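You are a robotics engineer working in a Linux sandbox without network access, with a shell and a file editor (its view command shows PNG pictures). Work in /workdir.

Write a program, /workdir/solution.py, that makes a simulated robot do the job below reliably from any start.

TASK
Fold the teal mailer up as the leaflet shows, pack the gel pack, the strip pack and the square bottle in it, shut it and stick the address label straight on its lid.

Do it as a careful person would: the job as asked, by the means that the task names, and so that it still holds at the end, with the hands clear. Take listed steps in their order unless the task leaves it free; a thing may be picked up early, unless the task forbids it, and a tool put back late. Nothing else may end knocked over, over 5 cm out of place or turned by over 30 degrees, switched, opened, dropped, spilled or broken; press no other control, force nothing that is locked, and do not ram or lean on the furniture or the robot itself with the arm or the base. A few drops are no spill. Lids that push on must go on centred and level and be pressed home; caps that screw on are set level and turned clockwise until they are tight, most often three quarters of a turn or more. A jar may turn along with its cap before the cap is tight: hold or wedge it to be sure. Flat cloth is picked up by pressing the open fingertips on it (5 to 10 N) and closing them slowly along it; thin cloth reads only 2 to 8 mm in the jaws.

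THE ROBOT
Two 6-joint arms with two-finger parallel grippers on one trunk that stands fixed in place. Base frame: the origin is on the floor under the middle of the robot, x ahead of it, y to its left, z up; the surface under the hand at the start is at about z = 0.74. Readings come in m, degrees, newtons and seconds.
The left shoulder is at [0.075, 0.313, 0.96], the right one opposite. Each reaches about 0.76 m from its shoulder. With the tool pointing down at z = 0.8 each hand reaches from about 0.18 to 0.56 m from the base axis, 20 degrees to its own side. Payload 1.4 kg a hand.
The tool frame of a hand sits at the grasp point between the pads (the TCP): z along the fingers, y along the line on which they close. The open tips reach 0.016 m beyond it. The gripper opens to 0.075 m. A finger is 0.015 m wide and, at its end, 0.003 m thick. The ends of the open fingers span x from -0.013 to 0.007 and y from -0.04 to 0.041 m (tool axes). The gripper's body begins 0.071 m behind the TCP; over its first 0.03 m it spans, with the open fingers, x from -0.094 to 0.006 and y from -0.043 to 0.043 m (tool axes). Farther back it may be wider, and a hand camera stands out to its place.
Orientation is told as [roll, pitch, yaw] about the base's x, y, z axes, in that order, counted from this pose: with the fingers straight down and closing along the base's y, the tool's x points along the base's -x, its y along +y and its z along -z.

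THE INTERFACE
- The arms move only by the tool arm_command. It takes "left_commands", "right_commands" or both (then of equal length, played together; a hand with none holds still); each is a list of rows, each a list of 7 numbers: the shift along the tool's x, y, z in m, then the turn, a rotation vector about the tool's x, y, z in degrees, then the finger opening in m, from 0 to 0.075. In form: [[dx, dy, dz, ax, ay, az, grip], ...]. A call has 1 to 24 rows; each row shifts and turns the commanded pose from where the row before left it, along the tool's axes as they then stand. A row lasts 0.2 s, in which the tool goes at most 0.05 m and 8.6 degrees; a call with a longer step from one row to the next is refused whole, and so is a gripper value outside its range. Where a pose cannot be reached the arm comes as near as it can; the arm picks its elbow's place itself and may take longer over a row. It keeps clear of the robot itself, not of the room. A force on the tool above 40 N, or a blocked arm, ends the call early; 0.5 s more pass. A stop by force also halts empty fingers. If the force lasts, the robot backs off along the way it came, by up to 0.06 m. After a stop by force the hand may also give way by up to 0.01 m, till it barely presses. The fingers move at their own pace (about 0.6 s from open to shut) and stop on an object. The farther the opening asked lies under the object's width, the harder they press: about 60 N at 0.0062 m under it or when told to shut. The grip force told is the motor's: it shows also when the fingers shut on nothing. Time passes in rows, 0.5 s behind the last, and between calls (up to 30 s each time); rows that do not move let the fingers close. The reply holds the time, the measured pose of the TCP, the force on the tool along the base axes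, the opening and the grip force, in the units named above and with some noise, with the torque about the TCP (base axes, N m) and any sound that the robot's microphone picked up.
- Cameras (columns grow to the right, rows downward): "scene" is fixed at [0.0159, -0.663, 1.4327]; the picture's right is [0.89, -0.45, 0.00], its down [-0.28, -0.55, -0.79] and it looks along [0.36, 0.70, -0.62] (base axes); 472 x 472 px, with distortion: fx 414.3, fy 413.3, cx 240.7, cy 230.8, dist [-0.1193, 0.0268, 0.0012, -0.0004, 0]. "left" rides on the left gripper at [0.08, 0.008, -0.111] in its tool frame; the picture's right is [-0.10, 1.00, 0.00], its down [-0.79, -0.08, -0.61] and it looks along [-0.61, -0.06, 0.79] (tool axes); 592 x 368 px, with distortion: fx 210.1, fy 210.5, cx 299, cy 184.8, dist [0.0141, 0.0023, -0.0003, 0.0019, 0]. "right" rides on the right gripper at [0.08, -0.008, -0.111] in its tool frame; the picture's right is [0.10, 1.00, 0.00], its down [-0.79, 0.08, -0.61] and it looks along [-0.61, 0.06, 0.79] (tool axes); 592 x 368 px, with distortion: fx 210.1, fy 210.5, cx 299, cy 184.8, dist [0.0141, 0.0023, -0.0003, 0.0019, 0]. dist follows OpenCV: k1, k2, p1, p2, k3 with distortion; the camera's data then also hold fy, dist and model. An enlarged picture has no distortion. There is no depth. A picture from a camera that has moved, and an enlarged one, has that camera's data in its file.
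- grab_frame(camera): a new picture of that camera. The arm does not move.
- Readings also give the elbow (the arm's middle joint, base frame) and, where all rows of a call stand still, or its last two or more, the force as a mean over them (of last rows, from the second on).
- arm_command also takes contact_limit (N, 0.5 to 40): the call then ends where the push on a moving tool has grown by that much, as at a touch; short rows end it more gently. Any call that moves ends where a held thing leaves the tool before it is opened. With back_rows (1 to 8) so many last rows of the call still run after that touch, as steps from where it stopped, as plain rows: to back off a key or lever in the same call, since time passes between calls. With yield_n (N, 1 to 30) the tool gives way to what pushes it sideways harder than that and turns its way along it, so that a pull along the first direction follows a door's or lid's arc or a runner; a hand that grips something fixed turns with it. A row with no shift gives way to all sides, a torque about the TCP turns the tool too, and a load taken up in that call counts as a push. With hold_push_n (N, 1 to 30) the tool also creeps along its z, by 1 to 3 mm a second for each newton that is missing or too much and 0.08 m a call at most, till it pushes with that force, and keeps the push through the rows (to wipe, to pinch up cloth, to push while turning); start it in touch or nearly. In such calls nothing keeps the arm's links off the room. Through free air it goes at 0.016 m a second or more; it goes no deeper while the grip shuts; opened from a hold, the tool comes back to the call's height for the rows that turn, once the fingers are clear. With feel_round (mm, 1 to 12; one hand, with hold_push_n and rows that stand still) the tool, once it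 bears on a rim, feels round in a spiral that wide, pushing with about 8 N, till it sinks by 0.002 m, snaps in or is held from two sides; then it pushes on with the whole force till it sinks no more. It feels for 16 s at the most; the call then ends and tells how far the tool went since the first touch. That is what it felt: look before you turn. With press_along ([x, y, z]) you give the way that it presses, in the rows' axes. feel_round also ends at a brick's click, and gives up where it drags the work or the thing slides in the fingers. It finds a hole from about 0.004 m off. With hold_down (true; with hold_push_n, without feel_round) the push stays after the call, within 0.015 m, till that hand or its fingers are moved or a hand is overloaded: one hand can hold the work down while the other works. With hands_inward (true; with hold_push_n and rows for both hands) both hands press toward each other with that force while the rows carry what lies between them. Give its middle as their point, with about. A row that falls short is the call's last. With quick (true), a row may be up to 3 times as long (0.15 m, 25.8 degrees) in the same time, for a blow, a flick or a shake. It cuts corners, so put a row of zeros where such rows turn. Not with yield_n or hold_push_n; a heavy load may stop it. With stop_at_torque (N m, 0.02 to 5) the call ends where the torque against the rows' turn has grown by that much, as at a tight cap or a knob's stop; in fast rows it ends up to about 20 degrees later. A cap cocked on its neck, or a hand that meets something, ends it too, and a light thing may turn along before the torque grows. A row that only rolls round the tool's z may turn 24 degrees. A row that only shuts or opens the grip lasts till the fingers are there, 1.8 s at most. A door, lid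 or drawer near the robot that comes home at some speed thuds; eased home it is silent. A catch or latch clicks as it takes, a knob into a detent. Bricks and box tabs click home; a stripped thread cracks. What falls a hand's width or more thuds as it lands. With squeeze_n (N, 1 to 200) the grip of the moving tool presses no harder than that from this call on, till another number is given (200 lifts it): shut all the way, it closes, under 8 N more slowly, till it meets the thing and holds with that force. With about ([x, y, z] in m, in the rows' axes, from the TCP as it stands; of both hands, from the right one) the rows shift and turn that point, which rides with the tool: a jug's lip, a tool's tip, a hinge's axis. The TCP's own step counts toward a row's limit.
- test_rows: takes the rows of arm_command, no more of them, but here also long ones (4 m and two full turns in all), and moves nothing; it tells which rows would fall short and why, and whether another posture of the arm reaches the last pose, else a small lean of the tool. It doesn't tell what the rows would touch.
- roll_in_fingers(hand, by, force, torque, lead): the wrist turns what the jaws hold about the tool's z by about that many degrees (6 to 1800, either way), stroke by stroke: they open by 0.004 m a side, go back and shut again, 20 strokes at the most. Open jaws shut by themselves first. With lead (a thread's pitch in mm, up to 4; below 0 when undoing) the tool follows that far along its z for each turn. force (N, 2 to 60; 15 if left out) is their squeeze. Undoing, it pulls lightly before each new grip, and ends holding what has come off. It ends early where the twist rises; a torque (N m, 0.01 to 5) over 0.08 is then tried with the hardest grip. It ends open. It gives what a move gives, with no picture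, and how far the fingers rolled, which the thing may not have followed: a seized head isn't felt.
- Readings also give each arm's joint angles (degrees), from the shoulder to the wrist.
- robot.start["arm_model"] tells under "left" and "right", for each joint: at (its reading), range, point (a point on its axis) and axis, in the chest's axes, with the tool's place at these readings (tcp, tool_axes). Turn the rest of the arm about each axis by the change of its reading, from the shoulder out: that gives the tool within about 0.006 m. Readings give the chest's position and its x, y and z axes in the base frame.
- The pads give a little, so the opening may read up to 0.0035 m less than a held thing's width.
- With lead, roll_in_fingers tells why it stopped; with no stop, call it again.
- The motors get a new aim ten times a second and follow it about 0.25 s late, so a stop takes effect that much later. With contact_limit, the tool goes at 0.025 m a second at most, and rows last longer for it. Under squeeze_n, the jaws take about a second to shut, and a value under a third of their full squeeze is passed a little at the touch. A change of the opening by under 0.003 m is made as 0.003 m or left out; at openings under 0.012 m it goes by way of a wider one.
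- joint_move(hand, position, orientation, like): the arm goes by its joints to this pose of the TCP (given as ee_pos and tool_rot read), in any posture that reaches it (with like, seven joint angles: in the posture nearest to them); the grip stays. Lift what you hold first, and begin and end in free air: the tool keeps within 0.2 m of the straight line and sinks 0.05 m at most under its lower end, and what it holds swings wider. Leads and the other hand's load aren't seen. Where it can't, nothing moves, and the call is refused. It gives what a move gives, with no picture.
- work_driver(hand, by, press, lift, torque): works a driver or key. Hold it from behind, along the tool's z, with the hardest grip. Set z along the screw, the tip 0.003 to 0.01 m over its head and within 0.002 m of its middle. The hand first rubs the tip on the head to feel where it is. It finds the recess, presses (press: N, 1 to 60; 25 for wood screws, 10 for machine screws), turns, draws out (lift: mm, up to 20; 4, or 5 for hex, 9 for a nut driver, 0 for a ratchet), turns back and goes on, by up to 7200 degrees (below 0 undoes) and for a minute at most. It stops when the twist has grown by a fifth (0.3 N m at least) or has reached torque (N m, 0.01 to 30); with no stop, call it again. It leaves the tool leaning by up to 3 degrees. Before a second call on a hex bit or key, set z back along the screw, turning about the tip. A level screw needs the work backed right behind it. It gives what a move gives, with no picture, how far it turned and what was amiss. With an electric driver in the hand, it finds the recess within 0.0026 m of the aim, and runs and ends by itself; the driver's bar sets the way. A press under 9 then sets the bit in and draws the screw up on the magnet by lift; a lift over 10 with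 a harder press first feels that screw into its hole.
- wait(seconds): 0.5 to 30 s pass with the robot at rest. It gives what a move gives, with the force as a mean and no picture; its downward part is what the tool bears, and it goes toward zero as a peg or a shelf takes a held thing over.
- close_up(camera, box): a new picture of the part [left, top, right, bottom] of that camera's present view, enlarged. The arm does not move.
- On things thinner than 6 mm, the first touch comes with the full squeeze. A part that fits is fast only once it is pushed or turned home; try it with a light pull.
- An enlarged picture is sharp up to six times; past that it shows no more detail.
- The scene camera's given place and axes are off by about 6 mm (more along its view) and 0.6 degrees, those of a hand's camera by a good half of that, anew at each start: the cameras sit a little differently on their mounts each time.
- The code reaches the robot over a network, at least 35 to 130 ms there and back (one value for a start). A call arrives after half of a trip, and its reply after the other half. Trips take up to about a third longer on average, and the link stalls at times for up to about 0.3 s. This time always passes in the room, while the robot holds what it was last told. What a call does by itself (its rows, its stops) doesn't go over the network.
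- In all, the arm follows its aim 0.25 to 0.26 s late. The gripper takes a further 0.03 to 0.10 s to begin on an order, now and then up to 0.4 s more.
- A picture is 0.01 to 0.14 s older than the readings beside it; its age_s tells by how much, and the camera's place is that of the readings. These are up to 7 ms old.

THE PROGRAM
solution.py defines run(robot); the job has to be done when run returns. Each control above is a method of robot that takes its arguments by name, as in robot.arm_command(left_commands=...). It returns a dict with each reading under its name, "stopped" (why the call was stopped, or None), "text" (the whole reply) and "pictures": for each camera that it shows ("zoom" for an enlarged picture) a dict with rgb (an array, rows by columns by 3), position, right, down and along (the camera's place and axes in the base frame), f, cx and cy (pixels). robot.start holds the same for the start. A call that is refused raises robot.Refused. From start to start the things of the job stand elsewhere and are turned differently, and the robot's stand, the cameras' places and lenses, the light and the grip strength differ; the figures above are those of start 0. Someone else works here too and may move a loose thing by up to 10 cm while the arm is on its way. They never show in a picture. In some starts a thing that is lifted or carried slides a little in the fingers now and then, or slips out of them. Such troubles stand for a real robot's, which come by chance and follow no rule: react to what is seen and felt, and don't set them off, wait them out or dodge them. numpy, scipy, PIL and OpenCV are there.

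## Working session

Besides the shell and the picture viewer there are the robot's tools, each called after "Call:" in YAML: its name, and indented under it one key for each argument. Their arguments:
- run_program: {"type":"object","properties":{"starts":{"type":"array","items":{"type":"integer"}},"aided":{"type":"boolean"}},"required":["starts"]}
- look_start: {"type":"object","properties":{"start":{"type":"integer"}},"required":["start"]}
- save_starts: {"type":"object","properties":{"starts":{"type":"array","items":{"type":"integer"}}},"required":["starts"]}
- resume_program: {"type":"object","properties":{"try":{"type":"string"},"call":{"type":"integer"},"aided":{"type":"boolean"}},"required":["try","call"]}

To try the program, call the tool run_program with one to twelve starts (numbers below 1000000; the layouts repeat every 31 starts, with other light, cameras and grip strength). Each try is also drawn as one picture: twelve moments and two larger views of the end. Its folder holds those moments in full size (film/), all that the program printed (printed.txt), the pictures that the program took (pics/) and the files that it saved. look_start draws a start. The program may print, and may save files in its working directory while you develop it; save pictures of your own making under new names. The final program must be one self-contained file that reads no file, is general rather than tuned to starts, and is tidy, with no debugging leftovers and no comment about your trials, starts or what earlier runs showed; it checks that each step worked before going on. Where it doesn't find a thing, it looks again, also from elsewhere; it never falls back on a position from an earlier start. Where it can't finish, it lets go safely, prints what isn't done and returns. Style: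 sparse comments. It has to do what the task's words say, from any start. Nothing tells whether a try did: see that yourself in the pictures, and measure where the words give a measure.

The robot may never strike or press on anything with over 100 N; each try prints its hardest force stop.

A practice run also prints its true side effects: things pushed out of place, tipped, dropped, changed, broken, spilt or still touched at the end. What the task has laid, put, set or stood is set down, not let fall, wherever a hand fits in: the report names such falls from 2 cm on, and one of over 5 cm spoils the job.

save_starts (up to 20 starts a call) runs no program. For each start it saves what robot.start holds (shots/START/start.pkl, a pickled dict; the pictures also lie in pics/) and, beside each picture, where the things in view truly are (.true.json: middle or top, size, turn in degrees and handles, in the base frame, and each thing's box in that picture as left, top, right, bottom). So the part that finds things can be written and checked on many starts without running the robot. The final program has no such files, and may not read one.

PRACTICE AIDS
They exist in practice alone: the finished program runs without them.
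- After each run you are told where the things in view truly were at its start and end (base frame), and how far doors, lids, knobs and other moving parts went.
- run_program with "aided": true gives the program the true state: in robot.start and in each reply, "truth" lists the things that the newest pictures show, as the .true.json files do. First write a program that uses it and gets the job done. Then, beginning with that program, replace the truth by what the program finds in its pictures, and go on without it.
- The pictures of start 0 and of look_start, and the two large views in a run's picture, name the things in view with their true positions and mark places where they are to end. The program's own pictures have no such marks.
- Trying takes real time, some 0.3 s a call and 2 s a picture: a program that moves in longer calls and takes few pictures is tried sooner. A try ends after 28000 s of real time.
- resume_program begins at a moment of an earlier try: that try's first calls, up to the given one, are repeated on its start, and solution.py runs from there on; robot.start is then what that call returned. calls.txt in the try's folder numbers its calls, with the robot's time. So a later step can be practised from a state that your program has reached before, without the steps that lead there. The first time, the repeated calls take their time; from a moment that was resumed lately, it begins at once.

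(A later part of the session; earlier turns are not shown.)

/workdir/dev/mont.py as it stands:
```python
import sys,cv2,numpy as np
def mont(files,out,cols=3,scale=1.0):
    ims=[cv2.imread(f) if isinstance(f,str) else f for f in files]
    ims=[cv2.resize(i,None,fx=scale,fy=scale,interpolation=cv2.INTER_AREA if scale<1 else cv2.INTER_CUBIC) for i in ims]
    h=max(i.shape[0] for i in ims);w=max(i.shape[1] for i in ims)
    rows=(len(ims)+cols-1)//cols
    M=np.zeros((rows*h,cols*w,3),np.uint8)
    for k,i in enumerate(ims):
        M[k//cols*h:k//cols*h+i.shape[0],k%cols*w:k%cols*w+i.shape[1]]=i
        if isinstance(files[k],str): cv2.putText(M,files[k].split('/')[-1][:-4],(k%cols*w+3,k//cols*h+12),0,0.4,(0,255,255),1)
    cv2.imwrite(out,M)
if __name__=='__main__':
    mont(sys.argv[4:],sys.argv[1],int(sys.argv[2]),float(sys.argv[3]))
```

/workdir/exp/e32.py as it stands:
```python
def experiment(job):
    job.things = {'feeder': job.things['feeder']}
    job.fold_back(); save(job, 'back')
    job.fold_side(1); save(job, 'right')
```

```bash
cd /workdir; cat src/f_fold.py; cat dev/devtools.py dev/build.py dev/dry.py dev/show.sh dev/logs.sh
```

```text
# ---------------------------------------------------------------- folding

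def family(name):
    """A panel and all that hangs on it."""
    return [name] + [n for child in CREASES if PANELS[child][0] == name for n in family(child)]


class Pinch:
    """Where the fingertips hold a panel: this far along its crease and from it, slanting toward the crease's end."""

    def __init__(self, name, flip, along, radius, slant):
        _, at, out, _ = PANELS[name]
        side = abs(np.cross(out, Z))
        z = -out * cos(slant) - side * sin(slant)
        self.name, self.flip, self.along, self.radius, self.slant = name, flip, along, radius, slant
        self.local = pose(at + side * along + out * radius, np.c_[np.cross(flip * Z, z), flip * Z, z])

    def aim(self, place, folds, grip=0, press=0, back=0):
        T = backed(place @ frames(folds)[self.name] @ self.local, back)
        return Aim(T, grip, -Z * press, {**folds, 'place': place}, () if grip else family(self.name))

    def seen(self, sight, T):
        """The pinch that a hand at T really has."""
        parent, at, out, _ = PANELS[self.name]
        side = abs(np.cross(out, Z))
        T = inv(sight.place @ frames(sight.folds)[parent]) @ T
        p = T[:3, 3] - at
        return Pinch(self.name, self.flip, p @ side, np.hypot(p @ out, p[2]), -np.degrees(np.arcsin(T[:3, 2] @ side)))


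def tipped(place, angle):
    """The mailer tipped up about its front crease."""
    return place @ about(vec(0, -54, 0), X * angle)


class Folder(Mover):
    def arm_at(self, s):
        return self.right if s > 0 else self.left

    def look(self, *arms, moved=0):
        if moved:
            self.sight.expect_place(self.sight.place, moved)
        shots = [self.sight.zoom('scene', np.vstack(list(self.card({}).values())), 8 + moved / 2)]
        shots += [self.sight.shoot(arm.name) for arm in arms]
        share = self.sight.fit(shots, [r for r in (30, 24, 18) if r < 2 * moved] + [14, 10, 6, 4, 3])
        log('look', share, err(self))
        return share

    def let_go(self, arm, width=36, back=45):
        self.go(arm, Aim(arm.goal, arm.grip), Aim(arm.goal, width), rest=2)
        self.go(arm, backed(arm.goal, back))

    def follow(self, arm, aim_at, stops, effort, most):
        """Goes through the stops against a crease, each time with as much more effort as the last step lacked.

        The aims' pushes are those for each newton of effort along the way.
        """
        for stop in stops:
            aim = aim_at(stop)
            ahead = unit((aim.T - aim_at(stop - 1).T)[:3, 3])
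            aim.push *= effort
            self.go(arm, aim, speed=90)
            lag = (arm.goal - arm.at)[:3, 3] @ ahead
            effort = float(np.clip(effort + 0.9 * arm.stiffness(ahead) * lag, 0.5, most))
            if stop == stops[-1]: log('follow', stop, lag, effort, state(self, arm))
        return effort

    def fold_front(self):
        """Takes the front wall where it overhangs the table, and folds it far enough for it to stay up."""
        arm, start = self.left, self.sight.place

        def taking(pinch):
            top = shifted(pinch.aim(start, {'front': 45}).T, self.way((0, -5, -5)))
            across = self.way((0, 1, 1)) * sin(45)
            low = shifted(top, across * 35 - Z * 48)
            return [Aim(backed(low, 55), 75), Aim(low, 75), Aim(shifted(top, across * 18), 40), Aim(top, 0)]

        def cranking(flip, along, slant, x, y, yaw):
            pinch = Pinch('front', flip, along, 30, slant)
            deep = Pinch('front', flip, along - 6, 40, slant)
            over = deep.aim(flat(x, y, yaw), {'front': 156}, press=16)
            over.T = shifted(over.T, Z * 12)
            return [{arm: aim} for aim in (taking(pinch)[-1], deep.aim(flat(x, y, yaw), {'front': 80}), over)]

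        flip, along, slant, *there = self.plan(cranking, (-30, -8, self.edge + 80, -40, -45), (25, 15, 80, 100, 35),
                                               ((1,), (-1,)))
        pinch, there = Pinch('front', flip, along, 30, slant), flat(*there)
        aims = taking(pinch)
        self.travel(arm, *aims[:2])
        self.go(arm, *aims[2:], speed=60, rest=3)
        start = start @ pose(Y * 15)
        self.go(arm, *[pinch.aim(start, {'front': a}, press=6) for a in (45, 60, 75)], speed=80, rest=1)
        self.sight.expect_place(start, 15)
        self.sight.expect('front', 70, 8)
        self.look(self.right, moved=15)
        pinch = pinch.seen(self.sight, arm.at)
        log('pinch', pinch.along, pinch.radius, pinch.slant)
        self.go(arm, *[pinch.aim(blend(self.sight.place, there, t), {'front': 70}, press=2) for t in np.linspace(0, 1, 6)])
        self.go(arm, *[pinch.aim(there, {'front': a}, press=8 + max(0, a - 110) / 5) for a in np.linspace(80, 156, 9)], rest=1)
        self.sight.expect_place(there, 5)
        snap(self, 'over', arm=arm)
        self.robot.wait(seconds=30)
        self.go(arm, *[pinch.aim(there, {'front': a}, press=(a - 80) / 6) for a in range(145, 84, -10)])
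        self.let_go(arm)
        self.sight.expect('front', 85, 8)
        self.park(arm)
        self.look(self.left, self.right, moved=6)

    def fold_back(self):
        """One hand lifts the mailer by its front wall; the other takes the lid and folds the back wall with it."""
        left, right, start, front = self.left, self.right, self.sight.place, self.sight.folds['front']

        def stages(flip, along, slant, lid_slant, *there):
            wall, lid, place = Pinch('front', flip, along, 30, slant), Pinch('lid', -1, -72, 28, lid_slant), flat(*there)
            raised = tipped(shifted(place, Z * 35), 22)
            return wall, lid, [
                {right: wall.aim(start, {'front': front}, 40)},
                {right: wall.aim(raised, {'front': 52}), left: lid.aim(raised, {'front': 52}, 60)},
                {right: Aim(self.rest_pose(right), 0), left: lid.aim(place, {'back': 140, 'lid': -12}, press=10)}]

        def lifting(*values):
            return stages(*values)[2]

        def holding(side, x, y, yaw, lean, toward):
            held = Aim(place @ hand((x, y, 3), side + yaw, lean, toward), 0, -Z * 15)
            return [{right: held, left: lid.aim(place, {'back': back})} for back in (45, 95)]

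        values = self.plan(lifting, (45, 10, -62, *start[:2, 3], bearing(start[:, 0])), (30, 25, 12, 50, 60, 25),
                           ((1,), (-1,)))
        (wall, lid, scenes), place = stages(*values), flat(*values[-3:])
        held = holding(*self.plan(holding, (40, 10, 0, 28, 90), (30, 15, 30, 8, 40), ((0,), (180,))))[0][right]
        raised = shifted(place, Z * 35)
        self.travel(right, wall.aim(start, {'front': front}, 40, back=50), scenes[0][right])
        self.go(right, wall.aim(start, {'front': front}), rest=3)
        self.go(right, wall.aim(shifted(start, Z * 15), {'front': 55}), wall.aim(raised, {'front': 45}),
                wall.aim(raised, {'front': 30}), rest=4, speed=100)
        self.sight.expect_place(place, 5)
        shots = [self.sight.zoom('scene', np.vstack(list(self.card(scenes[1][left].folds).values())), 30),
                 self.sight.shoot('left')]
        tilt = max(range(0, 46, 2), key=lambda t: sum(shot.overlap(tipped(raised, t), {'front': 30 + t}) for shot in shots))
        taking = lid.aim(tipped(raised, tilt), {}, 60)
        self.things['shown'] = np.vstack(list(self.card(taking.folds).values()))
        self.travel(left, Aim(backed(taking.T, 85), 60))
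        del self.things['shown']
        self.go(left, taking, Aim(taking.T, 0), rest=3, speed=100)
        self.body.move({right: [wall.aim(tipped(place, 16), {'front': front})],
                        left: [lid.aim(tipped(place, 16), {})]}, speed=80, rest=1)
        self.let_go(right)
        self.travel(right, Aim(backed(held.T, 60), 0))
        snap(self, 'down', ('scene',), arm=left)
        self.body.move({right: [Aim(shifted(held.T, Z * 20), 0), Aim(held.T, 0, -Z * 4), held],
                        left: [lid.aim(tipped(place, 16), {})] + [lid.aim(place, {'back': 40})] * 2}, speed=80)
        snap(self, 'held', ('scene',), arm=left)

        def folding(back, steep=False):
            aim = lid.aim(place, {'back': back, 'lid': min(0, (115 - back) / 3)})
            slope = max(160, back + 20) if steep else back
            aim.push = self.way((0, -sin(slope), cos(slope))) / cos(slope - back)
            return aim

        effort = self.follow(left, folding, (58, 76, 92), 2, 9)
        self.follow(left, lambda back: folding(back, True), (92,), effort, 9)
        self.sight.expect('back', 90, 5)
        self.go(right, Aim(right.goal, 0), backed(right.goal, 70))
        self.park(right)
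        self.follow(left, lambda back: folding(back, True), (108, 124, 138, 146, 146), effort, 11)
        snap(self, 'over', ('scene',), arm=left)
        self.robot.wait(seconds=20)
        self.go(left, *[lid.aim(place, {'back': back}, press=8) for back in range(130, 89, -10)], rest=1)
        self.sight.expect('back', 88, 6)
        self.sight.expect('lid', 0, 5)
        self.look(right, moved=12)
        self.grip = lid.seen(self.sight, left.at)
        log('pinch', self.grip.along, self.grip.radius, self.grip.slant)

    def holding(self, place, press=12, lift=0, back=90):
        """The hand that holds the lid or a finished side wall presses the mailer on the table."""
        folds = {'back': back, 'lid': 0} if self.grip.name == 'lid' else {self.grip.name: 90}
        aim = self.grip.aim(shifted(place, Z * lift), folds)
        aim.push = -press * place[:3, :3] @ (0, cos(back), sin(back))
        return aim

    def ear_aim(self, place, s, t, angle, lean, yaw, toward, last_yaw, last_toward):
        wall, share = 'back' if t > 0 else 'front', np.clip(angle / 160, 0, 1)
        spoke, ahead = (vec(cos(a), -t * sin(a), 0) for a in (angle, angle + 90))
        leaning = about(vec(0, t * 54, HALF), X * t * (self.sight.folds[wall] - 90))
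        p = vec(95, t * 54, 22) + (36 + max(0, -angle) / 4) * spoke - 7 * ahead
        p[1] = apply(leaning, p)[1]
        T = place @ sided(s, hand(p, yaw + share * (last_yaw - yaw), lean, toward + share * (last_toward - toward)))
        name = wall + ' ear', s
        return Aim(T, 0, place[:3, :3] @ (ahead * (s, 1, 1)), {name: max(-28, angle)}, (name, wall) * (angle > -40))

    def ear_scenes(self, place, s, t, *stance):
        aims = [self.ear_aim(place, s, t, angle, *stance) for angle in (-52, 30, 100, 155)]
        return [{self.arm_at(s): aim} for aim in [Aim(backed(aims[0].T, 45), 0, folds=aims[0].folds)] + aims]

    def fold_ear(self, s, t):
        arm, place = self.arm_at(s), self.sight.place

        def sweeping(*stance):
            return self.ear_scenes(place, s, t, *stance)

        stance = self.plan(sweeping, self.EAR_STANCES[t], (14, 40, 40, 40, 40))
        scenes = sweeping(*stance)
        self.travel(arm, scenes[0][arm], Aim(scenes[1][arm].T, 0))
        effort = 1
        self.follow(arm, lambda angle: self.ear_aim(place, s, t, angle, *stance), (-10, 25, 60, 95, 125, 150, 150), effort, 5)
        snap(self, 'ear', (arm.name,), arm=arm)
        self.robot.wait(seconds=5)
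        back = [self.ear_aim(place, s, t, angle, *stance).T for angle in (125, 95, 65)]
        self.go(arm, *back, backed(back[-1], 50))
        self.sight.expect(('back ear' if t > 0 else 'front ear', s), 85, 10)
        snap(self, 'ear', (arm.name,), arm=arm)

    EAR_STANCES = {-1: (28, 0, 160, 0, 150), 1: (38, 0, 180, 0, 145)}

    # The inner fingertip's x and z, the hand's roll and opening, and the folds of the outer wall and the rest.
    ROLL = np.array([(232, 12, 34, 0, 0, 0), (198, 9, 36, 0, 8, 4), (184, 26, 36, 0, 16, 12), (160, 48, 34, 0, 35, 25),
                     (130, 68, 30, 40, 58, 25), (100, 74, 24, 62, 88, 10), (76, 73, 22, 62, 90, 60),
                     (52, 68, 20, 62, 90, 85), (56, 50, 12, 53, 90, 110), (66, 33, 4, 39, 90, 140),
                     (79, 24, 0, 24, 90, 162), (83, 22, 0, 20, 90, 170)], float)

    def side_aim(self, place, s, stage, y, pitch):
        x, z, roll, grip, outer, rest = (np.interp(stage, 10 * np.arange(len(self.ROLL)), c) for c in self.ROLL.T)
        R = turn(Y * roll) @ turn(X * pitch * min(1, stage / 40)) @ turn(Z * 90) @ DOWN
        T = place @ sided(s, pose(vec(x, y, z) + turn(Y * roll) @ X * grip / 2, R))
        push = vec(-s, 0, 0) if stage < 65 else vec(-s / 2, 0, -1) if stage < 75 else -Z
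        return Aim(T, grip, place[:3, :3] @ push, {('outer', s): outer, ('top', s): rest / 2, ('inner', s): rest / 2},
                   family(('outer', s)) + [('front ear', s), ('back ear', s)])

    def side_scenes(self, place, s, *stance):
        return [{self.arm_at(s): self.side_aim(place, s, stage, *stance)} for stage in (0, 40, 70, 110)]

    def roll_side(self, s):
        arm, holder, place = self.arm_at(s), self.arm_at(-s), self.sight.place

        def rolling(*stance):
            return self.side_scenes(place, s, *stance)

        def aim_at(stage):
            return self.side_aim(place, s, stage, *stance)

        stance = self.plan(rolling, (0, 30), (12, 15))
        self.travel(arm, Aim(shifted(aim_at(0).T, Z * 30), 0), aim_at(0).T)
        self.go(holder, self.holding(place, 0, 40), rest=1)
        snap(self, 'lifted', ('scene', arm.name), arm=arm)
        self.go(arm, aim_at(10).T, speed=80)
        self.go(holder, self.holding(place, 0), self.holding(place))
        snap(self, 'under', (arm.name,), arm=arm)
        effort = 1
        for stage in range(20, 111, 10):
            effort = self.follow(arm, aim_at, (stage,), effort, 8)
            if stage > 40: snap(self, f'roll{stage}', (arm.name,))
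        self.go(arm, Aim(shifted(arm.goal, self.way((2, 0, 0), s)), 0), rest=4)
        snap(self, 'shut', ('scene', arm.name), arm=arm)
        self.go(arm, Aim(arm.goal, 45), rest=4)
        snap(self, 'open', ('scene', arm.name), arm=arm)

    def fold_side(self, s):
        arm, holder, start = self.arm_at(s), self.arm_at(-s), self.sight.place
        leaning = 76 if self.grip.name == 'lid' else 90

        def working(pitch, *there):
            place = flat(*there)
            return [{**scene, holder: self.holding(place, back=back)} for back, scenes in (
                (90, self.side_scenes(place, s, 0, pitch)[::3]),
                (leaning, self.ear_scenes(place, s, 1, *self.EAR_STANCES[1])[1::3])) for scene in scenes]

        place = flat(*self.plan(working, (30, self.edge + 85, -20 * s, -90 + 15 * s), (15, 50, 140, 25))[1:])
        self.go(holder, *[self.holding(blend(start, place, t), 0, 6) for t in np.linspace(0, 1, 6)], rest=1)
        self.go(holder, self.holding(place, 2), self.holding(place), self.holding(place, back=leaning), rest=1)
        self.sight.expect_place(place, 8)
        self.sight.expect('back', leaning, 6)
        self.look(arm, moved=8)
        save(self, f'held{s}')
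        for t in (-1, 1):
            self.fold_ear(s, t)
        self.go(holder, self.holding(self.sight.place), rest=1)
        self.sight.expect('back', 90, 4)
        save(self, f'ears{s}')
        self.roll_side(s)


class Job(Folder):
    pass
import pickle, time, traceback
np.set_printoptions(precision=1, suppress=True, linewidth=200)
_LOG = open('log.txt', 'w')
class Spy:
    def __init__(self, robot):
        self.r = robot; self.start = robot.start; self.Refused = robot.Refused; self.n = 0; self.base = 0; self.truth = {}; self.last = robot.start
        self.take(robot.start)
    def take(self, r):
        self.fresh = {t['name']: t for t in r.get('truth', [])}
        self.truth.update(self.fresh)
    def __getattr__(self, name):
        def call(**k):
            self.n += 1
            r = getattr(self.r, name)(**k)
            self.take(r)
            if 'clock' in r: self.last = r
            odd = [l for l in r['text'].split('\n') if not l.startswith(('left_', 'right_', 'chest', 'clock', 'right joints', 'left joints')) and 'times; it has' not in l and 'stops so far' not in l and l.strip()]
            if (odd or r['stopped']) and name not in ('grab_frame',): log('   !', name, (r['stopped'] or '')[:70], [o[:150] for o in odd if not o.startswith('stopped')])
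            return r
        return call
SPY = None
def log(*a):
    a = [round(float(v), 2) if isinstance(v, (float, np.floating)) else v for v in a]
    print(f'[{SPY.n}]' if SPY else '', *a, file=_LOG, flush=True)
SHORT = {'teal mailer ' + k: v for k, v in {'front wall': 'front', 'back wall': 'back', 'lid': 'lid', 'tuck flap': 'flap'}.items()}
for _s, _n in ((1, 'right'), (-1, 'left')):
    for _k, _v in {'front ear': 'front ear', 'back ear': 'back ear', 'lid wing': 'wing', 'outer wall': 'outer', 'wall top': 'top', 'inner wall': 'inner'}.items():
        SHORT[f'teal mailer {_n} {_k}'] = (_v, _s)
def nm(n): return n if isinstance(n, str) else {'front ear': 'fe', 'back ear': 'be', 'wing': 'w', 'outer': 'o', 'top': 't', 'inner': 'i'}[n[0]] + 'LR'[n[1] > 0]
def true_folds(fresh=True): return {SHORT[k]: t['now'] for k, t in (SPY.fresh if fresh else SPY.truth).items() if k in SHORT}
def truth_line():
    m = SPY.truth.get('teal mailer')
    if not m: return ''
    return f"{m['centre']} {m['yaw']} t{m['tilt']} " + ' '.join(f'{nm(k)}={v:.0f}' for k, v in true_folds().items() if abs(v) > .5)
def state(job, arm):
    B = inv(job.sight.place)
    return f"{arm.name[0]} at {apply(B, arm.at[:3, 3])} goal {apply(B, arm.goal[:3, 3])} F {B[:3, :3] @ arm.force} w {arm.width:.1f}"
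def snap(job, tag, cams=('scene',), focus=None, arm=None):
    got = {}
    for cam in cams:
        if cam == 'scene':
            c, r = focus or ((0, 40, 40), 170)
            shot = job.sight.zoom('scene', apply(job.sight.place, vec(*c) + r * np.vstack([np.eye(3), -np.eye(3)]) * (1, 1, .6)), 0)
        else: shot = job.sight.shoot(cam)
        got.update(SPY.fresh)
        im = np.ascontiguousarray(shot.rgb[..., ::-1]).astype('u1')
        if cam != 'scene': im = np.ascontiguousarray(im[::-1, ::-1])
        cv2.imwrite(f's{SPY.n:03d}_{tag}.jpg', im)
    SPY.fresh = got
    log(tag, truth_line(), '|', state(job, arm) if arm else '')
def save(job, tag):
    d = {k: v for k, v in vars(job).items() if k not in ('robot', 'body', 'left', 'right', 'sight', 'cards')}
    d = {k: ('Pinch', v.name, v.flip, v.along, v.radius, v.slant) if isinstance(v, Pinch) else v for k, v in d.items()}
    pickle.dump(dict(n=SPY.n + SPY.base, job=d, left=vars(job.left), right=vars(job.right), x=job.sight.x, P=job.sight.P, mount=job.sight.mount,
                     pictures={c: {**p, 'rgb': np.asarray(p['rgb']).shape} for c, p in SPY.start['pictures'].items()}), open(f'state_{tag}.pkl', 'wb'))
    log('SAVED', tag)
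def restore(blob):
    import base64
    d = pickle.loads(base64.b64decode(blob))
    SPY.base = d['n']
    r = SPY.wait(seconds=0.5)
    SPY.start = {**r, 'pictures': {c: {**p, 'rgb': np.zeros(p['rgb'], 'u1')} for c, p in d['pictures'].items()}}
    job = Job(SPY)
    vars(job).update({k: Pinch(*v[1:]) if isinstance(v, tuple) and v[:1] == ('Pinch',) else v for k, v in d['job'].items()}); vars(job.left).update(d['left']); vars(job.right).update(d['right'])
    job.sight.mount = d['mount']; job.sight.keep(d['x'], d['P']); job.body.note(r)
    return job
def run(robot):
    global SPY
    SPY = Spy(robot); t0 = time.time()
    try:
        experiment(restore(BLOB) if BLOB else Job(SPY))
    except Exception:
        log(traceback.format_exc()); print('EXC')
    log('real', time.time() - t0, 'cpu', time.process_time())
import os
START = int(os.getcwd().split('start')[-1]) if 'start' in os.getcwd() else 0
def ang(*names): f = true_folds(); return ','.join(f'{f[n]:.0f}' if n in f else '?' for n in names)
def tf(name): return true_folds(False).get(name, 0)
def sync(job, place=True, cam='scene'):
    """take the folds (and the place if it has moved) from the truth"""
    for k, v in true_folds(False).items(): job.sight.expect(k, v, 3)
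    m = SPY.truth['teal mailer']; T = flat(m['centre'][0] * 1000, m['centre'][1] * 1000, m['yaw'])
    d = inv(job.sight.place) @ T
    if np.linalg.norm(d[:2, 3]) > 4 or abs(bearing(d[:, 0])) > 1.6: job.sight.expect_place(T, 3); log('moved', d[:2, 3], bearing(d[:, 0]))
def wrench(job, arm):
    q = inverse(arm.side, arm.read)[0]; given = inverse(arm.side, arm.sent)[0] - q
    tau = (given - FRICTION * arm.slack) * STIFFNESS
    W = np.array([rotvec(forward(arm.side, q + d) @ inv(forward(arm.side, q))) for d in np.eye(6) / 100]) * 100
    s = np.linalg.lstsq(np.c_[levers(arm.side, q), W * 100] / (STIFFNESS * FRICTION)[:, None], tau / (STIFFNESS * FRICTION), rcond=0.02)[0]
    B = job.sight.place[:3, :3].T
    return f"F{B @ s[:3]} M{(B @ s[3:] * 10).round()}cNm ft{(B @ SPY.last[arm.name + '_ft_torque'] * 100).round()} dR{B @ rotvec(arm.goal @ inv(arm.at))} dp{B @ (arm.goal - arm.at)[:3, 3]} w{arm.width:.1f}"
def look(job, cam, spread=6):
    S = job.sight; shot = S.shoot(cam); old = S.place
    for k, v in true_folds(False).items(): S.expect(k, v, 2)
    S.expect_place(S.place, spread); r = S.fit([shot], (14, 10, 6, 4, 3)); d = inv(old) @ S.place
    log('look', cam, r, d[:3, 3], bearing(d[:, 0]))
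def true_things(job, edge):
    job.edge = edge
    for n, size in (('gel pack', (90, 48, 17)), ('strip pack', (85, 36, 17)), ('square bottle', (85, 30, 30))):
        t = SPY.truth.get(n)
        if t: job.things[n] = solid(pose(np.array(t['centre']) * 1000, turn(Z * t['yaw'])), size)
    t = SPY.truth['address label']; T = pose(np.array(t['centre']) * 1000, turn(Z * t['yaw']))
    job.things['feeder'] = solid(T @ pose((0, 25, -37)), (120, 143, 75), 15)
def err(job):
    m = SPY.truth['teal mailer']; d = inv(flat(m['centre'][0] * 1000, m['centre'][1] * 1000, m['yaw'])) @ job.sight.place
    f = job.sight.folds
    return f"err {d[:3, 3]} {bearing(d[:, 0]):.1f} " + ' '.join(f'{nm(k)}={v:.0f}({f[k] - v:+.0f})' for k, v in true_folds(False).items() if abs(v) > 3 or abs(f[k] - v) > 3)
def why(job, scenes):
    out = []; R = job.room(scenes); k = 0
    for i, scene in enumerate(scenes):
        parts = job.obstacles({k: v for aim in scene.values() for k, v in aim.folds.items()})
        for arm, aim in scene.items():
            for c in np.nonzero(R[k] < job.ROOM * 0.6)[0]:
                what = ['reach', 'table', 'trunk', 'casing', 'finger', 'arms'][c]
                me = Posture(arm.side, aim.T, aim.grip)
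                if c == 3: what += ':' + min((g, nm(n) if n in PANELS else str(n), w) for n, p in parts.items() for g, w in ((hand_gaps(aim.T, aim.grip, p)[0], ''), (me.link_gap(p), '*')))[1]
                if c == 4: what += ':' + min((hand_gaps(aim.T, aim.grip, p)[1], nm(n) if n in PANELS else str(n)) for n, p in parts.items() if n not in aim.touch)[1]
                if c == 0: what += str(inverse(arm.side, aim.T)[0].round())
                out.append(f'{i}{arm.name[0]}.{what}={R[k, c]:.0f}')
            k += 1
    return ' '.join(out[:8])
#END
import sys,glob,base64,pickle
src=''.join(open(f).read() for f in sorted(glob.glob('src/*.py')))
blob=None
if len(sys.argv)>2:
    raw=open(sys.argv[2],'rb').read();blob=base64.b64encode(raw);print('resume at call',pickle.loads(raw)['n'])
open('solution.py','w').write(src+open('dev/devtools.py').read()+f'\nBLOB={blob!r}\n'+open(sys.argv[1]).read())
compile(open('solution.py').read(),'s','exec')
"""dry.py exp/eN.py state.pkl : runs an experiment with a perfect fake robot"""
import sys,time
exec(open('/workdir/dev/lib.py').read())
job=offline(sys.argv[2]) if sys.argv[2].endswith('pkl') else blank(*eval(sys.argv[2]))
class Fake:
    start=job.robot.start; Refused=RuntimeError; t=0; truth={}
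    def arm_command(self,**k): Fake.t+=.6+.2*len(k.get('left_commands') or k.get('right_commands')); return dict(stopped=None,text='')
    def wait(self,seconds): Fake.t+=seconds
    def grab_frame(self,camera): return self.start
    def close_up(self,camera,box): return dict(pictures=dict(zoom=self.start['pictures'][camera]))
SPY=job.robot=job.body.robot=job.sight.robot=Fake()
def _note(self,r):
    for a in (self.left,self.right): a.read=a.wanted; a.width=max(3,a.grip)
    return r
Body.note=_note
Sight.fit=lambda self,*a,**k:1
Shot.overlap=lambda self,place,folds:-abs(folds['front']-52)
_move=Body.move
def _mv(self,paths,**k):
    if '-v' in sys.argv:
        n=max(map(len,paths.values()))
        sc=[{a:(lambda m:m if isinstance(m,Aim) else Aim(m))(p[min(i,len(p)-1)]) for a,p in paths.items()} for i in range(n)]
        for s in sc:
            for a,m in s.items():
                if m.grip is None: s[a]=Aim(m.T,a.grip,m.push,m.folds)
        print('   move',sys._getframe(1).f_back.f_lineno,[a.name for a in paths],job.room(sc).min(0).round())
    return _move(self,paths,**k)
Body.move=_mv
exec('def why'+open('/workdir/dev/devtools.py').read().split('def why')[1].split('#END')[0])
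exec('def nm'+open('/workdir/dev/devtools.py').read().split('def nm')[1].split('\n')[0])
snap=lambda *a,**k:None
err=truth_line=state=wrench=ang=lambda *a,**k:''
def true_things(job,edge): job.edge=edge
def save(job,tag):
    d={k:('Pinch',v.name,v.flip,v.along,v.radius,v.slant) if isinstance(v,Pinch) else v for k,v in vars(job).items() if k not in ('robot','body','left','right','sight','cards')}
    pickle.dump(dict(n=0,job=d,left=vars(job.left),right=vars(job.right),x=job.sight.x,P=job.sight.P,mount=job.sight.mount),open(f'/tmp/dry_{tag}.pkl','wb'))
_log=log
def log(*a):
    if a[0] not in ('follow','look'): _log(*a)
exec(open(sys.argv[1]).read())
t0=time.time()
try: experiment(job)
finally: print('robot time',round(Fake.t),'cpu',round(time.time()-t0,1))
#!/bin/bash
# usage: show.sh [start] [cols] [scale] [glob]
cd /workdir; d=$(ls -d runs/*_start${1:-*} | sort | tail -1); echo $d; date +%T; cut -c1-${W:-260} $d/log.txt
ls $d/${4:-s*}.jpg >/dev/null 2>&1 && python3 dev/mont.py pics/m.png ${2:-5} ${3:-0.65} $d/${4:-s*}.jpg
#!/bin/bash
# usage: logs.sh [grep -v pattern]; logs of the newest run
cd /workdir; n=$(ls runs | sort | tail -1 | cut -d_ -f1); date +%T
for d in runs/${n}_*; do echo "== $d"; grep -Ev "${1:-\] (calib|fit|blank) }" $d/log.txt | cut -c1-${W:-220}; done
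```

```bash
cd /workdir; cat src/d_sight.py; python3 dev/build.py exp/e32.py runs/043_start6/state_front.pkl
```

```text
# ---------------------------------------------------------------- seeing

def given_pose(picture):
    u, _, v = np.linalg.svd(np.array([picture['right'], picture['down'], picture['along']]).T)
    return pose(np.array(picture['position']) * 1000, u @ v)


def sample(image, uv):
    uv = np.clip(uv, -50, 5000).astype('f4')
    grid = uv if uv.ndim == 3 else uv[None]
    out = cv2.remap(image, grid[..., 0], grid[..., 1], cv2.INTER_LINEAR, borderMode=cv2.BORDER_REPLICATE)
    return out if uv.ndim == 3 else out[0]


class Shot:
    def __init__(self, camera, picture, body):
        self.camera, self.picture = camera, picture
        self.rgb = np.asarray(picture['rgb'], 'f4')
        r, g, b = cv2.split(self.rgb)
        self.teal = g - r - np.maximum(0, b - g)
        self.light = (r + g + b) / 3
        self.card = (cv2.blur(self.teal, (3, 3)) > 0.2 * cv2.blur(g, (3, 3)) + 3).astype('f4')
        self.vote = self.card - ((r > 1.1 * b) & (self.light > 80))
        self.given = given_pose(picture)
        self.hands = {arm.name: (arm.read, arm.width) for arm in (body.left, body.right)}
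        self.T = self.given

    def project(self, points, T=None):
        c = self.picture
        d = apply(inv(self.T if T is None else T), points)
        z = np.maximum(d[..., 2], 1)
        x, y = d[..., 0] / z, d[..., 1] / z
        k1, k2, p1, p2, _ = c.get('dist', [0] * 5)
        r2 = np.minimum(x * x + y * y, 3.5)
        g = 1 + k1 * r2 + k2 * r2 * r2
        return np.stack([c['f'] * (x * g + 2 * p1 * x * y + p2 * (r2 + 2 * np.minimum(x * x, 4))) + c['cx'],
                         c.get('fy', c['f']) * (y * g + p1 * (r2 + 2 * np.minimum(y * y, 4)) + 2 * p2 * x * y)
                         + c['cy']], -1)

    def rays(self, uv):
        c = self.picture
        K = np.array([[c['f'], 0, c['cx']], [0, c.get('fy', c['f']), c['cy']], [0, 0, 1]])
        xy = cv2.undistortPoints(np.asarray(uv, float).reshape(-1, 1, 2), K, np.array(c.get('dist', [0.0] * 5)))[:, 0]
        return np.c_[xy, np.ones(len(xy))] @ self.T[:3, :3].T

    def on_level(self, uv, z):
        d = self.rays(uv)
        return self.T[:3, 3] + d * ((z - self.T[2, 3]) / d[:, 2:])

    def overlap(self, place, folds):
        """How well the mailer, placed and folded like this, would cover the teal in the picture and not the table."""
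        mask = np.zeros(self.teal.shape, 'u1')
        for name, T in frames(folds).items():
            corners = apply(place @ T, PANELS[name][3])
            if apply(inv(self.T), corners)[:, 2].min() > 20:
                cv2.fillConvexPoly(mask, np.round(self.project(corners)).astype('i4'), 1)
        return (self.vote * mask).sum() / max(self.card.sum(), 0.05 * mask.size)

    def within(self, uv, border=4):
        h, w = self.teal.shape
        return (uv[..., 0] > border) & (uv[..., 0] < w - border) & (uv[..., 1] > border) & (uv[..., 1] < h - border)


def through_card(eye, points, placed, own):
    """Which points are hidden from the eye by another panel."""
    hidden = np.zeros(len(points), bool)
    for k, name in enumerate(NAMES):
        back = inv(placed[k])
        e, p = apply(back, eye), apply(back, points)
        t = (HALF - e[2]) / (p[:, 2] - e[2] + 1e-9)
        hit = e[:2] + t[:, None] * (p - e)[:, :2]
        corners = PANELS[name][3][:, :2]
        along = unit(np.roll(corners, -1, 0) - corners)
        normal = np.c_[along[:, 1], -along[:, 0]]
        inside = (hit @ normal.T - (corners * normal).sum(1)).max(1) < 2
        hidden |= inside & (t > 0) & (t < 1) & (own != k)
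    return hidden


class Sight:
    """Keeps one estimate of the joint offsets, the camera mounts, the mailer's place and its folds."""
    BIAS = {'left': slice(0, 6), 'right': slice(6, 12)}
    MOUNT = {'left': slice(12, 18), 'right': slice(18, 24), 'scene': slice(24, 30)}
    PLACE, FOLDS, SIZE = slice(30, 36), slice(36, 52), 52
    PLAY = vec(0.17, 0.1, 0.15, 0.2, 0.12, 0.25)

    def __init__(self, robot, body):
        self.robot, self.body = robot, body
        self.x = np.zeros(self.SIZE)
        spread = [1, 1, 1, 2, 2, 2.5] * 2 + [3, 3, 3, 0.4, 0.4, 0.4] * 2 + [7, 7, 12, 0.7, 0.7, 0.7] + [0.01] * 22
        self.P = np.diag(np.square(spread))
        self.mount = {name: inv(getattr(body, name).read) @ given_pose(robot.start['pictures'][name]) for name in SIDE}

    def place_of(self, x):
        px, py, yaw, lift, *tilt = x[self.PLACE]
        return flat(px, py, yaw, TABLE + lift) @ pose(R=turn((*tilt, 0)))

    @property
    def place(self):
        return self.place_of(self.x)

    @property
    def folds(self):
        return dict(zip(CREASES, self.x[self.FOLDS]))

    def reset(self, i, value, spread):
        self.P[i, :] = self.P[:, i] = 0
        self.x[i], self.P[i, i] = value, spread ** 2

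    def expect(self, name, angle, spread):
        self.reset(self.FOLDS.start + CREASES.index(name), angle, spread)

    def expect_place(self, T, spread):
        for k, (value, scale) in enumerate(((T[0, 3], 1), (T[1, 3], 1), (bearing(T[:, 0]), 0.5))):
            self.reset(self.PLACE.start + k, value, spread * scale)

    def camera_of(self, shot, x, play=0):
        m = x[self.MOUNT[shot.camera]]
        fix = pose(m[:3], turn(m[3:]))
        if shot.camera == 'scene':
            return shot.given @ fix
        hand = getattr(self.body, shot.camera).to_true(shot.hands[shot.camera][0], x[self.BIAS[shot.camera]] + play)
        return hand @ self.mount[shot.camera] @ fix

    def shoot(self, camera, box=None):
        if box is None:
            picture = self.robot.grab_frame(camera=camera)['pictures'][camera]
        else:
            picture = self.robot.close_up(camera=camera, box=[int(v) for v in box])['pictures']['zoom']
        shot = Shot(camera, picture, self.body)
        shot.T = self.camera_of(shot, self.x)
        return shot

    def zoom(self, camera, points, margin=8):
        """An enlarged picture around these points."""
        whole = Shot(camera, self.robot.start['pictures'][camera], self.body)
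        uv = whole.project(points, self.camera_of(whole, self.x))
        size = np.array(whole.teal.shape[::-1])
        low, high = np.clip(uv.min(0) - margin, 0, size), np.clip(uv.max(0) + margin, 0, size)
        span = size * max(((high - low) / size).max(), 0.17)
        if span[0] > 0.85 * size[0]:
            return self.shoot(camera)
        corner = np.clip((low + high - span) / 2, 0, size - span)
        return self.shoot(camera, [*corner, *(corner + span)])

    def hand_mask(self, shot, grow=5):
        mask = np.zeros(shot.teal.shape, 'u1')
        for name, (read, width) in shot.hands.items():
            T = getattr(self.body, name).to_true(read)
            for k, part in enumerate(CASING + fingers(width)):
                points = apply(T, part)
                if (name != shot.camera or k not in (1, 2, 3)) and apply(inv(shot.T), points)[:, 2].min() > 5:
                    cv2.fillConvexPoly(mask, cv2.convexHull(np.clip(shot.project(points), -3e3, 3e3).astype('i4')), 1)
        return cv2.dilate(mask, np.ones((grow, grow), 'u1')).astype('f4')

    def keep(self, x, P):
        self.x, self.P = x[:self.SIZE].copy(), P[:self.SIZE, :self.SIZE].copy()
        for name in SIDE:
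            getattr(self.body, name).bias = self.x[self.BIAS[name]].copy()

    def see_fingertips(self, arm):
        """Finds how the camera sits on its mount from the tips of the open fingers."""
        tips = np.array([(4.5, s * (arm.width / 2 + 1), 0) for s in (1, -1)])
        shot = self.zoom(arm.name, apply(arm.at, tips), 30)
        level = np.percentile(shot.rgb[..., 1], 70)
        dark = cv2.morphologyEx((cv2.blur(shot.rgb[..., 1], (3, 3)) < 0.6 * level).astype('u1'), cv2.MORPH_OPEN,
                                np.ones((5, 5), 'u1'))
        _, blobs = cv2.connectedComponents(dark)
        seen = []
        for tip in tips:
            end, root = shot.project(apply(arm.at, [tip, tip + (-4, np.sign(tip[1]) * 3, -28)]))
            u, v = np.clip(root, 0, np.array(dark.shape[::-1]) - 1).astype(int)
            pixels = np.argwhere(blobs == blobs[v, u])[:, ::-1]
            reach = pixels @ unit(end - root)
            seen.append(pixels[reach > reach.max() - 3].mean(0) + 2 * unit(end - root))
            if not dark[v, u] or np.linalg.norm(seen[-1] - end) > 0.085 * shot.picture['f']:
                return False

        def miss(x):
            return (shot.project(apply(arm.to_true(arm.read, x[self.BIAS[arm.name]]), tips),
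                                 self.camera_of(shot, x)) - seen).ravel() / 1.5

        J = np.array([(miss(self.x + d) - miss(self.x)) * 100 for d in np.eye(self.SIZE) / 100]).T
        S = np.linalg.inv(J @ self.P @ J.T + np.eye(4))
        if miss(self.x) @ S @ miss(self.x) > 25:
            return False
        gain = self.P @ J.T @ S
        self.keep(self.x - gain @ miss(self.x), self.P - gain @ J @ self.P)
        return True

    def find_blank(self, shots):
        """Searches the whole table for the flat blank; returns the share of it that was seen."""
        cell = 5.0
        gx, gy = np.meshgrid(np.arange(-150, 1100, cell), np.arange(-750, 750, cell), indexing='ij')
        votes, count = np.zeros(gx.shape, 'f4'), np.zeros(gx.shape, 'f4')
        for shot in shots:
            uv = shot.project(np.dstack([gx, gy, 0 * gx + TABLE]))
            vote = sample(shot.vote, uv) * shot.within(uv)
            votes, count = votes + vote, count + abs(vote)
        votes /= np.maximum(count, 1)
        best = 0, None
        for yaw in range(0, 360, 3):
            stencil = np.zeros((113, 113), 'f4')
            for panel in PANELS.values():
                corners = (panel[3] @ turn(Z * yaw).T)[:, 1::-1] / cell + 56
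                cv2.fillConvexPoly(stencil, np.round(corners).astype('i4'), 1)
            _, score, _, (j, i) = cv2.minMaxLoc(cv2.matchTemplate(votes, stencil / stencil.sum(), cv2.TM_CCORR))
            if score > best[0]:
                best = score, flat(gx[i + 56, 0], gy[0, j + 56], yaw)
        if best[1] is not None:
            self.expect_place(best[1], 20)
        return best[0]

    def panels_of(self, x):
        place = self.place_of(x)
        return np.array([place @ T for T in frames(dict(zip(CREASES, x[self.FOLDS]))).values()])

    def match_edges(self, shot, placed, reach):
        """Pairs visible points of the cut edges with edges in the picture."""
        eye = shot.T[:3, 3]
        T = placed[EDGE_PANEL]
        world = np.einsum('nij,nj->ni', T[:, :3, :3], EDGE_AT) + T[:, :3, 3]
        face = np.sign(((eye - world) * T[:, :3, 2]).sum(1))[:, None] * HALF
        local, world = EDGE_AT + face * Z, world + face * T[:, :3, 2]
        out = np.einsum('nij,nj->ni', T[:, :3, :3], EDGE_OUT)
        uv = shot.project(world)
        along = shot.project(world + np.cross(T[:, :3, 2], out)) - uv
        n = unit(np.c_[along[:, 1], -along[:, 0]])
        n *= np.sign(((shot.project(world + out) - uv) * n).sum(1))[:, None]
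        ok = shot.within(uv) & ~through_card(eye, world, placed, EDGE_PANEL) & (sample(shot.masked, uv) < 0.5)
        steps = np.arange(-reach, reach + 0.1, 0.5)
        line, d = uv[:, None] + n[:, None] * steps[:, None], n[:, None]
        drop = sample(shot.teal, line - d) - sample(shot.teal, line + d)
        fair = (sample(shot.card, line - 2.5 * d) > 0.5) & (sample(shot.card, line + 2.5 * d) < 0.5) \
            & (sample(shot.masked, line + 2 * d) < 0.5) & shot.within(line)
        k = (drop * fair * (1 - 0.4 * abs(steps) / reach)).argmax(1)
        peak = (drop * fair)[np.arange(len(k)), k]
        w = np.maximum(drop - peak[:, None] / 2, 0) * (abs(steps - steps[k][:, None]) < 2)
        found = uv + n * ((w * steps).sum(1) / (w.sum(1) + 1e-9))[:, None]
        shown = ok.sum()
        ok &= peak > 8
        return EDGE_PANEL[ok], local[ok], found[ok], n[ok], shown

    def fit(self, shots, reaches=(10, 7, 5, 3, 3)):
        """Fits the estimate to the pictures; returns the share of the visible outline that agrees."""
        size = self.SIZE + 6 * len(shots)
        x = prior = np.r_[self.x, np.zeros(size - self.SIZE)]
        weight = np.diag(np.r_[np.zeros(self.SIZE), np.tile(self.PLAY, len(shots)) ** -2.0])
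        weight[:self.SIZE, :self.SIZE] = np.linalg.inv(self.P)

        def cameras(x):
            return [self.camera_of(shot, x, play) for shot, play in zip(shots, x[self.SIZE:].reshape(-1, 6))]

        def misses(eyes, placed):
            out = []
            for shot, eye, (k, local, found, n, _) in zip(shots, eyes, pairs):
                world = np.einsum('nij,nj->ni', placed[k, :3, :3], local) + placed[k, :3, 3]
                out.append(((shot.project(world, eye) - found) * n).sum(1))
            return np.concatenate(out)

        for shot, eye in zip(shots, cameras(x)):
            shot.T = eye
            shot.masked = self.hand_mask(shot)
        for reach in reaches:
            eyes, placed = cameras(x), self.panels_of(x)
            for shot, eye in zip(shots, eyes):
                shot.T = eye
            pairs = [self.match_edges(shot, placed, reach) for shot in shots]
            r = misses(eyes, placed)
            J = np.array([(misses(eyes, self.panels_of(x + d)) if self.PLACE.start <= i < self.SIZE else
                           misses(cameras(x + d), placed)) - r for i, d in enumerate(np.eye(size) / 100)]).T * 100
            step = np.zeros(size)
            for scale in (reach, reach / 2, reach / 4, reach / 5):
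                w = 1 / (1 + ((r + J @ step) / scale) ** 2) / (0.6 * reach) ** 2
                H = weight + J.T @ (J * w[:, None])
                step = -np.linalg.solve(H, weight @ (x - prior) + J.T @ (w * r))
            x = x + step
        for shot, eye in zip(shots, cameras(x)):
            shot.T = eye
        share = (abs(r + J @ step) < 1.5).sum() / max(40, sum(pair[4] for pair in pairs))
        if share > 0.4:
            self.keep(x, np.linalg.inv(H))
        return share


resume at call 42
```

Call:
resume_program:
  try: "043_start6"
  call: 42
  aided: true

```text
start 6: the program ran to its end; ended at 151 s after 26 calls; force stops 0; side effects: wj mailer lid is still touched; wj mailer left dust is still touched; picture: runs/054_start6/film.png
truly, at the start (base frame, m): teal mailer middle [0.43, -0.059, 0.741], turned -93.0 degrees; gel pack middle [0.517, 0.254, 0.748], turned 119.0 degrees; teal mailer inside top [0.434, -0.059, 0.743], turned -93.0 degrees; strip pack middle [0.413, 0.264, 0.748], turned 61.0 degrees; square bottle middle [0.606, 0.359, 0.755], turned 9.0 degrees; address label middle [0.503, -0.371, 0.815], turned -95.0 degrees; teal mailer right front ear middle [0.343, -0.173, 0.741], turned to -0.0 degrees (shut 90.0, open 0.0); teal mailer front wall middle [0.348, -0.055, 0.741], turned to -0.0 degrees (shut 90.0, open 0.0); teal mailer right outer wall middle [0.424, -0.186, 0.741], turned to -0.0 degrees (shut 90.0, open 0.0); teal mailer right wall top middle [0.422, -0.218, 0.741], turned to 0.0 degrees (shut 90.0, open 0.0); teal mailer right inner wall middle [0.421, -0.25, 0.741], turned to 0.0 degrees (shut 90.0, open 0.0); teal mailer left front ear middle [0.354, 0.064, 0.741], turned to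 -0.0 degrees (shut 90.0, open 0.0); teal mailer right back ear middle [0.506, -0.181, 0.741], turned to 0.0 degrees (shut 90.0, open 0.0); teal mailer back wall middle [0.513, -0.063, 0.741], turned to -0.0 degrees (shut 90.0, open 0.0); teal mailer left outer wall middle [0.436, 0.069, 0.741], turned to -0.0 degrees (shut 90.0, open 0.0); teal mailer left wall top middle [0.438, 0.101, 0.741], turned to 0.0 degrees (shut 90.0, open 0.0)
truly, at the end (base frame, m): teal mailer middle [0.45, -0.05, 0.744], turned -46.0 degrees; gel pack middle [0.517, 0.254, 0.748], turned 119.0 degrees; teal mailer inside top [0.453, -0.047, 0.745], turned -46.0 degrees; strip pack middle [0.413, 0.264, 0.748], turned 61.0 degrees; square bottle middle [0.606, 0.359, 0.755], turned 9.0 degrees; address label middle [0.503, -0.371, 0.815], turned -95.0 degrees; teal mailer left lid wing middle [0.359, 0.015, 0.823], turned to 0.4 degrees (shut 90.0, open 0.0); teal mailer left back ear middle [0.394, 0.061, 0.763], turned to -1.4 degrees (shut 90.0, open 0.0); teal mailer left front ear middle [0.322, -0.013, 0.768], turned to -30.5 degrees (shut 90.0, open 0.0); teal mailer left outer wall middle [0.362, 0.042, 0.741], turned to 1.3 degrees (shut 90.0, open 0.0); teal mailer lid middle [0.434, -0.063, 0.825], turned to 4.3 degrees (shut 90.0, open 0.0); teal mailer left wall top middle [0.34, 0.065, 0.742], turned to 0.0 degrees (shut 90.0, open 0.0); teal mailer front wall middle [0.41, -0.088, 0.772], turned to 87.9 degrees (shut 90.0, open 0.0); teal mailer back wall middle [0.475, -0.025, 0.766], turned to 130.2 degrees (shut 90.0, open 0.0); teal mailer tuck flap middle [0.394, -0.099, 0.881], turned to 0.1 degrees (shut 90.0, open 0.0); teal mailer left inner wall middle [0.318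, 0.088, 0.742], turned to -0.0 degrees (shut 90.0, open 0.0)
truly, parts that move: teal mailer right front ear turns from 90 (shut) to 0 (open) degrees: -0 at the start, -30.5 to -0 on the way, -23.9 at the end; teal mailer front wall turns from 90 (shut) to 0 (open) degrees: -0 at the start, -0 to 87.9 on the way, 87.9 at the end; teal mailer right outer wall turns from 90 (shut) to 0 (open) degrees: -0 at the start, -0 to 1.2 on the way, 0.8 at the end; teal mailer right wall top turns from 90 (shut) to 0 (open) degrees: 0 at the start, 0 to 0 on the way, 0 at the end; teal mailer right inner wall turns from 90 (shut) to 0 (open) degrees: 0 at the start, 0 to 0 on the way, -0 at the end; teal mailer left front ear turns from 90 (shut) to 0 (open) degrees: -0 at the start, -30.5 to -0 on the way, -30.5 at the end; teal mailer right back ear turns from 90 (shut) to 0 (open) degrees: 0 at the start, 0 to 0.2 on the way, 0.2 at the end; teal mailer back wall turns from 90 (shut) to 0 (open) degrees: -0 at the start, -1.5 to 130.2 on the way, 130.2 at the end
EXC
```

```bash
cd /workdir; W=200 dev/show.sh 6 4 0.6
```

```text
runs/054_start6
23:50:29
[1] plan lifting [ -1.  45.  10. -68. 459. -43. -45.] [ 6.  8. 20.  2. 18. 50.] 1.43 1l.casing:wL=2 2l.casing:wL=2
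[1] plan holding [ 0. 48. -2.  7. 20. 89.] [ 30.  12. 136.   2.   6.  50.] 1.52 0l.casing:wL=2 1l.casing:wL=2
[14] down [0.449, -0.046, 0.76] -45.0 t19 front=88 lid=-2 feR=-23 back=-1 | l at [-71.4 135.2  58. ] goal [-72.  132.1  54.9] F [-0.9 -0.3  0.1] w 2.1
[16] held [0.443, -0.045, 0.743] -44.0 t1 oR=1 front=88 lid=11 feR=-24 back=28 | l at [-75.  121.9  48.7] goal [-72.  119.9  56.8] F [ 0.2 -0.9  0.7] w 2.1
[19] follow 92 -1.01 2.33 l at [-72.5  49.9  90.6] goal [-72.   51.   87.5] F [ 3.5 -1.5 -2.2] w 2.1
[20] follow 92 -2.5 1.96 l at [-73.2  48.5  88.1] goal [-72.   51.   87.5] F [ 6.1 -1.1 -9.6] w 2.1
[26]    ! arm_command  ["left hand out of reach, approached as far as the arm can: row 1 (row 1: the arm would meet the robot's body; short by 0.005 m and 2.0 degrees)"]
[26] Traceback (most recent call last):
  File "solution.py", line 1275, in run
    experiment(restore(BLOB) if BLOB else Job(SPY))
    ~~~~~~~~~~^^^^^^^^^^^^^^^^^^^^^^^^^^^^^^^^^^^^^
  File "solution.py", line 1331, in experiment
    job.fold_back(); save(job, 'back')
    ~~~~~~~~~~~~~^^
  File "solution.py", line 1085, in fold_back
    self.follow(left, lambda back: folding(back, True), (108, 124, 138, 146, 146), effort, 11)
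    ~~~~~~~~~~~^^^^^^^^^^^^^^^^^^^^^^^^^^^^^^^^^^^^^^^^^^^^^^^^^^^^^^^^^^^^^^^^^^^^^^^^^^^^^^^
  File "solution.py", line 981, in follow
    self.go(arm, aim, speed=90)
    ~~~~~~~^^^^^^^^^^^^^^^^^^^^
  File "solution.py", line 792, in go
    return self.body.move({arm: list(path)}, **options)
           ~~~~~~~~~~~~~~^^^^^^^^^^^^^^^^^^^^^^^^^^^^^^
  File "solution.py", line 253, in move
    raise Failure('a hand cannot reach far enough')
<run_path>.Failure: a hand cannot reach far enough

[26] real 96.73 cpu 9.37
```

```bash
cd /workdir; grep -l "out of reach" runs/*/log.txt | head -20; grep -h "out of reach" runs/*/log.txt | cut -c1-260 | head -12; cat dev/ed.py; cat dev/lib.py
```

```text
runs/006_start6/log.txt
runs/008_start4/log.txt
runs/014_start14/log.txt
runs/018_start4/log.txt
runs/020_start2/log.txt
runs/024_start14/log.txt
runs/026_start14/log.txt
runs/033_start6/log.txt
runs/039_start6/log.txt
runs/043_start6/log.txt
runs/044_start6/log.txt
runs/054_start6/log.txt
[25]    ! arm_command None ['left hand out of reach, approached as far as the arm can: row 13 (row 13: joint 4 at its end (1 is at the shoulder); short by 0.006 m and 0.0 degrees)']
[57]    ! arm_command None ["right hand out of reach, approached as far as the arm can: row 1 (row 1: the arm would meet the robot's body; short by 0.005 m and 0.0 degrees)"]
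[58]    ! arm_command None ["right hand out of reach, approached as far as the arm can: row 1 (row 1: the arm would meet the robot's body; short by 0.006 m and 0.0 degrees)"]
[42]    ! arm_command None ["left hand out of reach, approached as far as the arm can: row 13 (row 13: the arm can't take that pose from this posture; short by 0.014 m and 1.0 degrees)"]
[49]    ! arm_command None ["left hand out of reach, approached as far as the arm can: row 3 (row 3: the arm can't take that pose from this posture; short by 0.003 m and 0.0 degrees)"]
[7]    ! arm_command None ['right hand out of reach, approached as far as the arm can: row 4 (row 4: joint 6 at its end (1 is at the shoulder); short by 0.005 m and 3.0 degrees)']
[32]    ! arm_command None ["right hand out of reach, approached as far as the arm can: row 2 (row 2: the arm would meet the robot's body; short by 0.016 m and 0.0 degrees)"]
[33]    ! arm_command None ["right hand out of reach, approached as far as the arm can: row 1 (row 1: the arm would meet the robot's body; short by 0.011 m and 0.0 degrees)"]
[34]    ! arm_command None ["right hand out of reach, approached as far as the arm can: row 1 (row 1: the arm would meet the robot's body; short by 0.012 m and 1.0 degrees)"]
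[35]    ! arm_command None ["right hand out of reach, approached as far as the arm can: row 1 (row 1: the arm would meet the robot's body; short by 0.01 m and 0.0 degrees)"]
[28]    ! arm_command None ['right hand out of reach, approached as far as the arm can: row 9 (row 9: the arm would meet the other arm; short by 0.011 m and 6.0 degrees)', 'stops so far: 1']
[3]    ! arm_command None ["right hand out of reach, approached as far as the arm can: row 10 (row 10: the arm would meet the robot's body; short by 0.01 m and 0.0 degrees)"]
def sub(p,a,b,cnt=1):
    s=open(p).read(); assert a in s,(p,a); open(p,'w').write(s.replace(a,b) if cnt==0 else s.replace(a,b,cnt))
def between(p,a,b,new):
    s=open(p).read(); i=s.index(a); j=s.index(b,i) if b else len(s); open(p,'w').write(s[:i]+new+s[j:])
A,B,M,R,D,E,F=('/workdir/src/'+n+'.py' for n in 'a_geom b_arm c_model c_room d_sight e_job f_fold'.split())
import glob,pickle,sys
exec(''.join(open(f).read() for f in sorted(glob.glob('/workdir/src/*.py'))))
np.set_printoptions(precision=1,suppress=True,linewidth=200)
def offline(path):
    d=pickle.load(open(path,'rb'));st=pickle.load(open('/workdir/shots/0/start.pkl','rb'))
    job=Job(type('R',(),dict(start=st)))
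    vars(job).update({k: Pinch(*v[1:]) if isinstance(v, tuple) and v[:1] == ('Pinch',) else v for k, v in d['job'].items()}); vars(job.left).update(d['left']); vars(job.right).update(d['right'])
    job.sight.mount=d['mount'];job.sight.keep(d['x'],d['P']);return job
def log(*a): print(*[round(float(v),2) if isinstance(v,(float,np.floating)) else v for v in a])
def blank(x=450,y=0,yaw=-90,folds={}):
    job=Job(type('R',(),dict(start=pickle.load(open('/workdir/shots/0/start.pkl','rb')))))
    job.sight.expect_place(flat(x,y,yaw),1)
    for k,v in folds.items(): job.sight.expect(k,v,1)
    for a in (job.left,job.right): a.restart(job.rest_pose(a));a.read=a.wanted;a.grip=0
    return job
```

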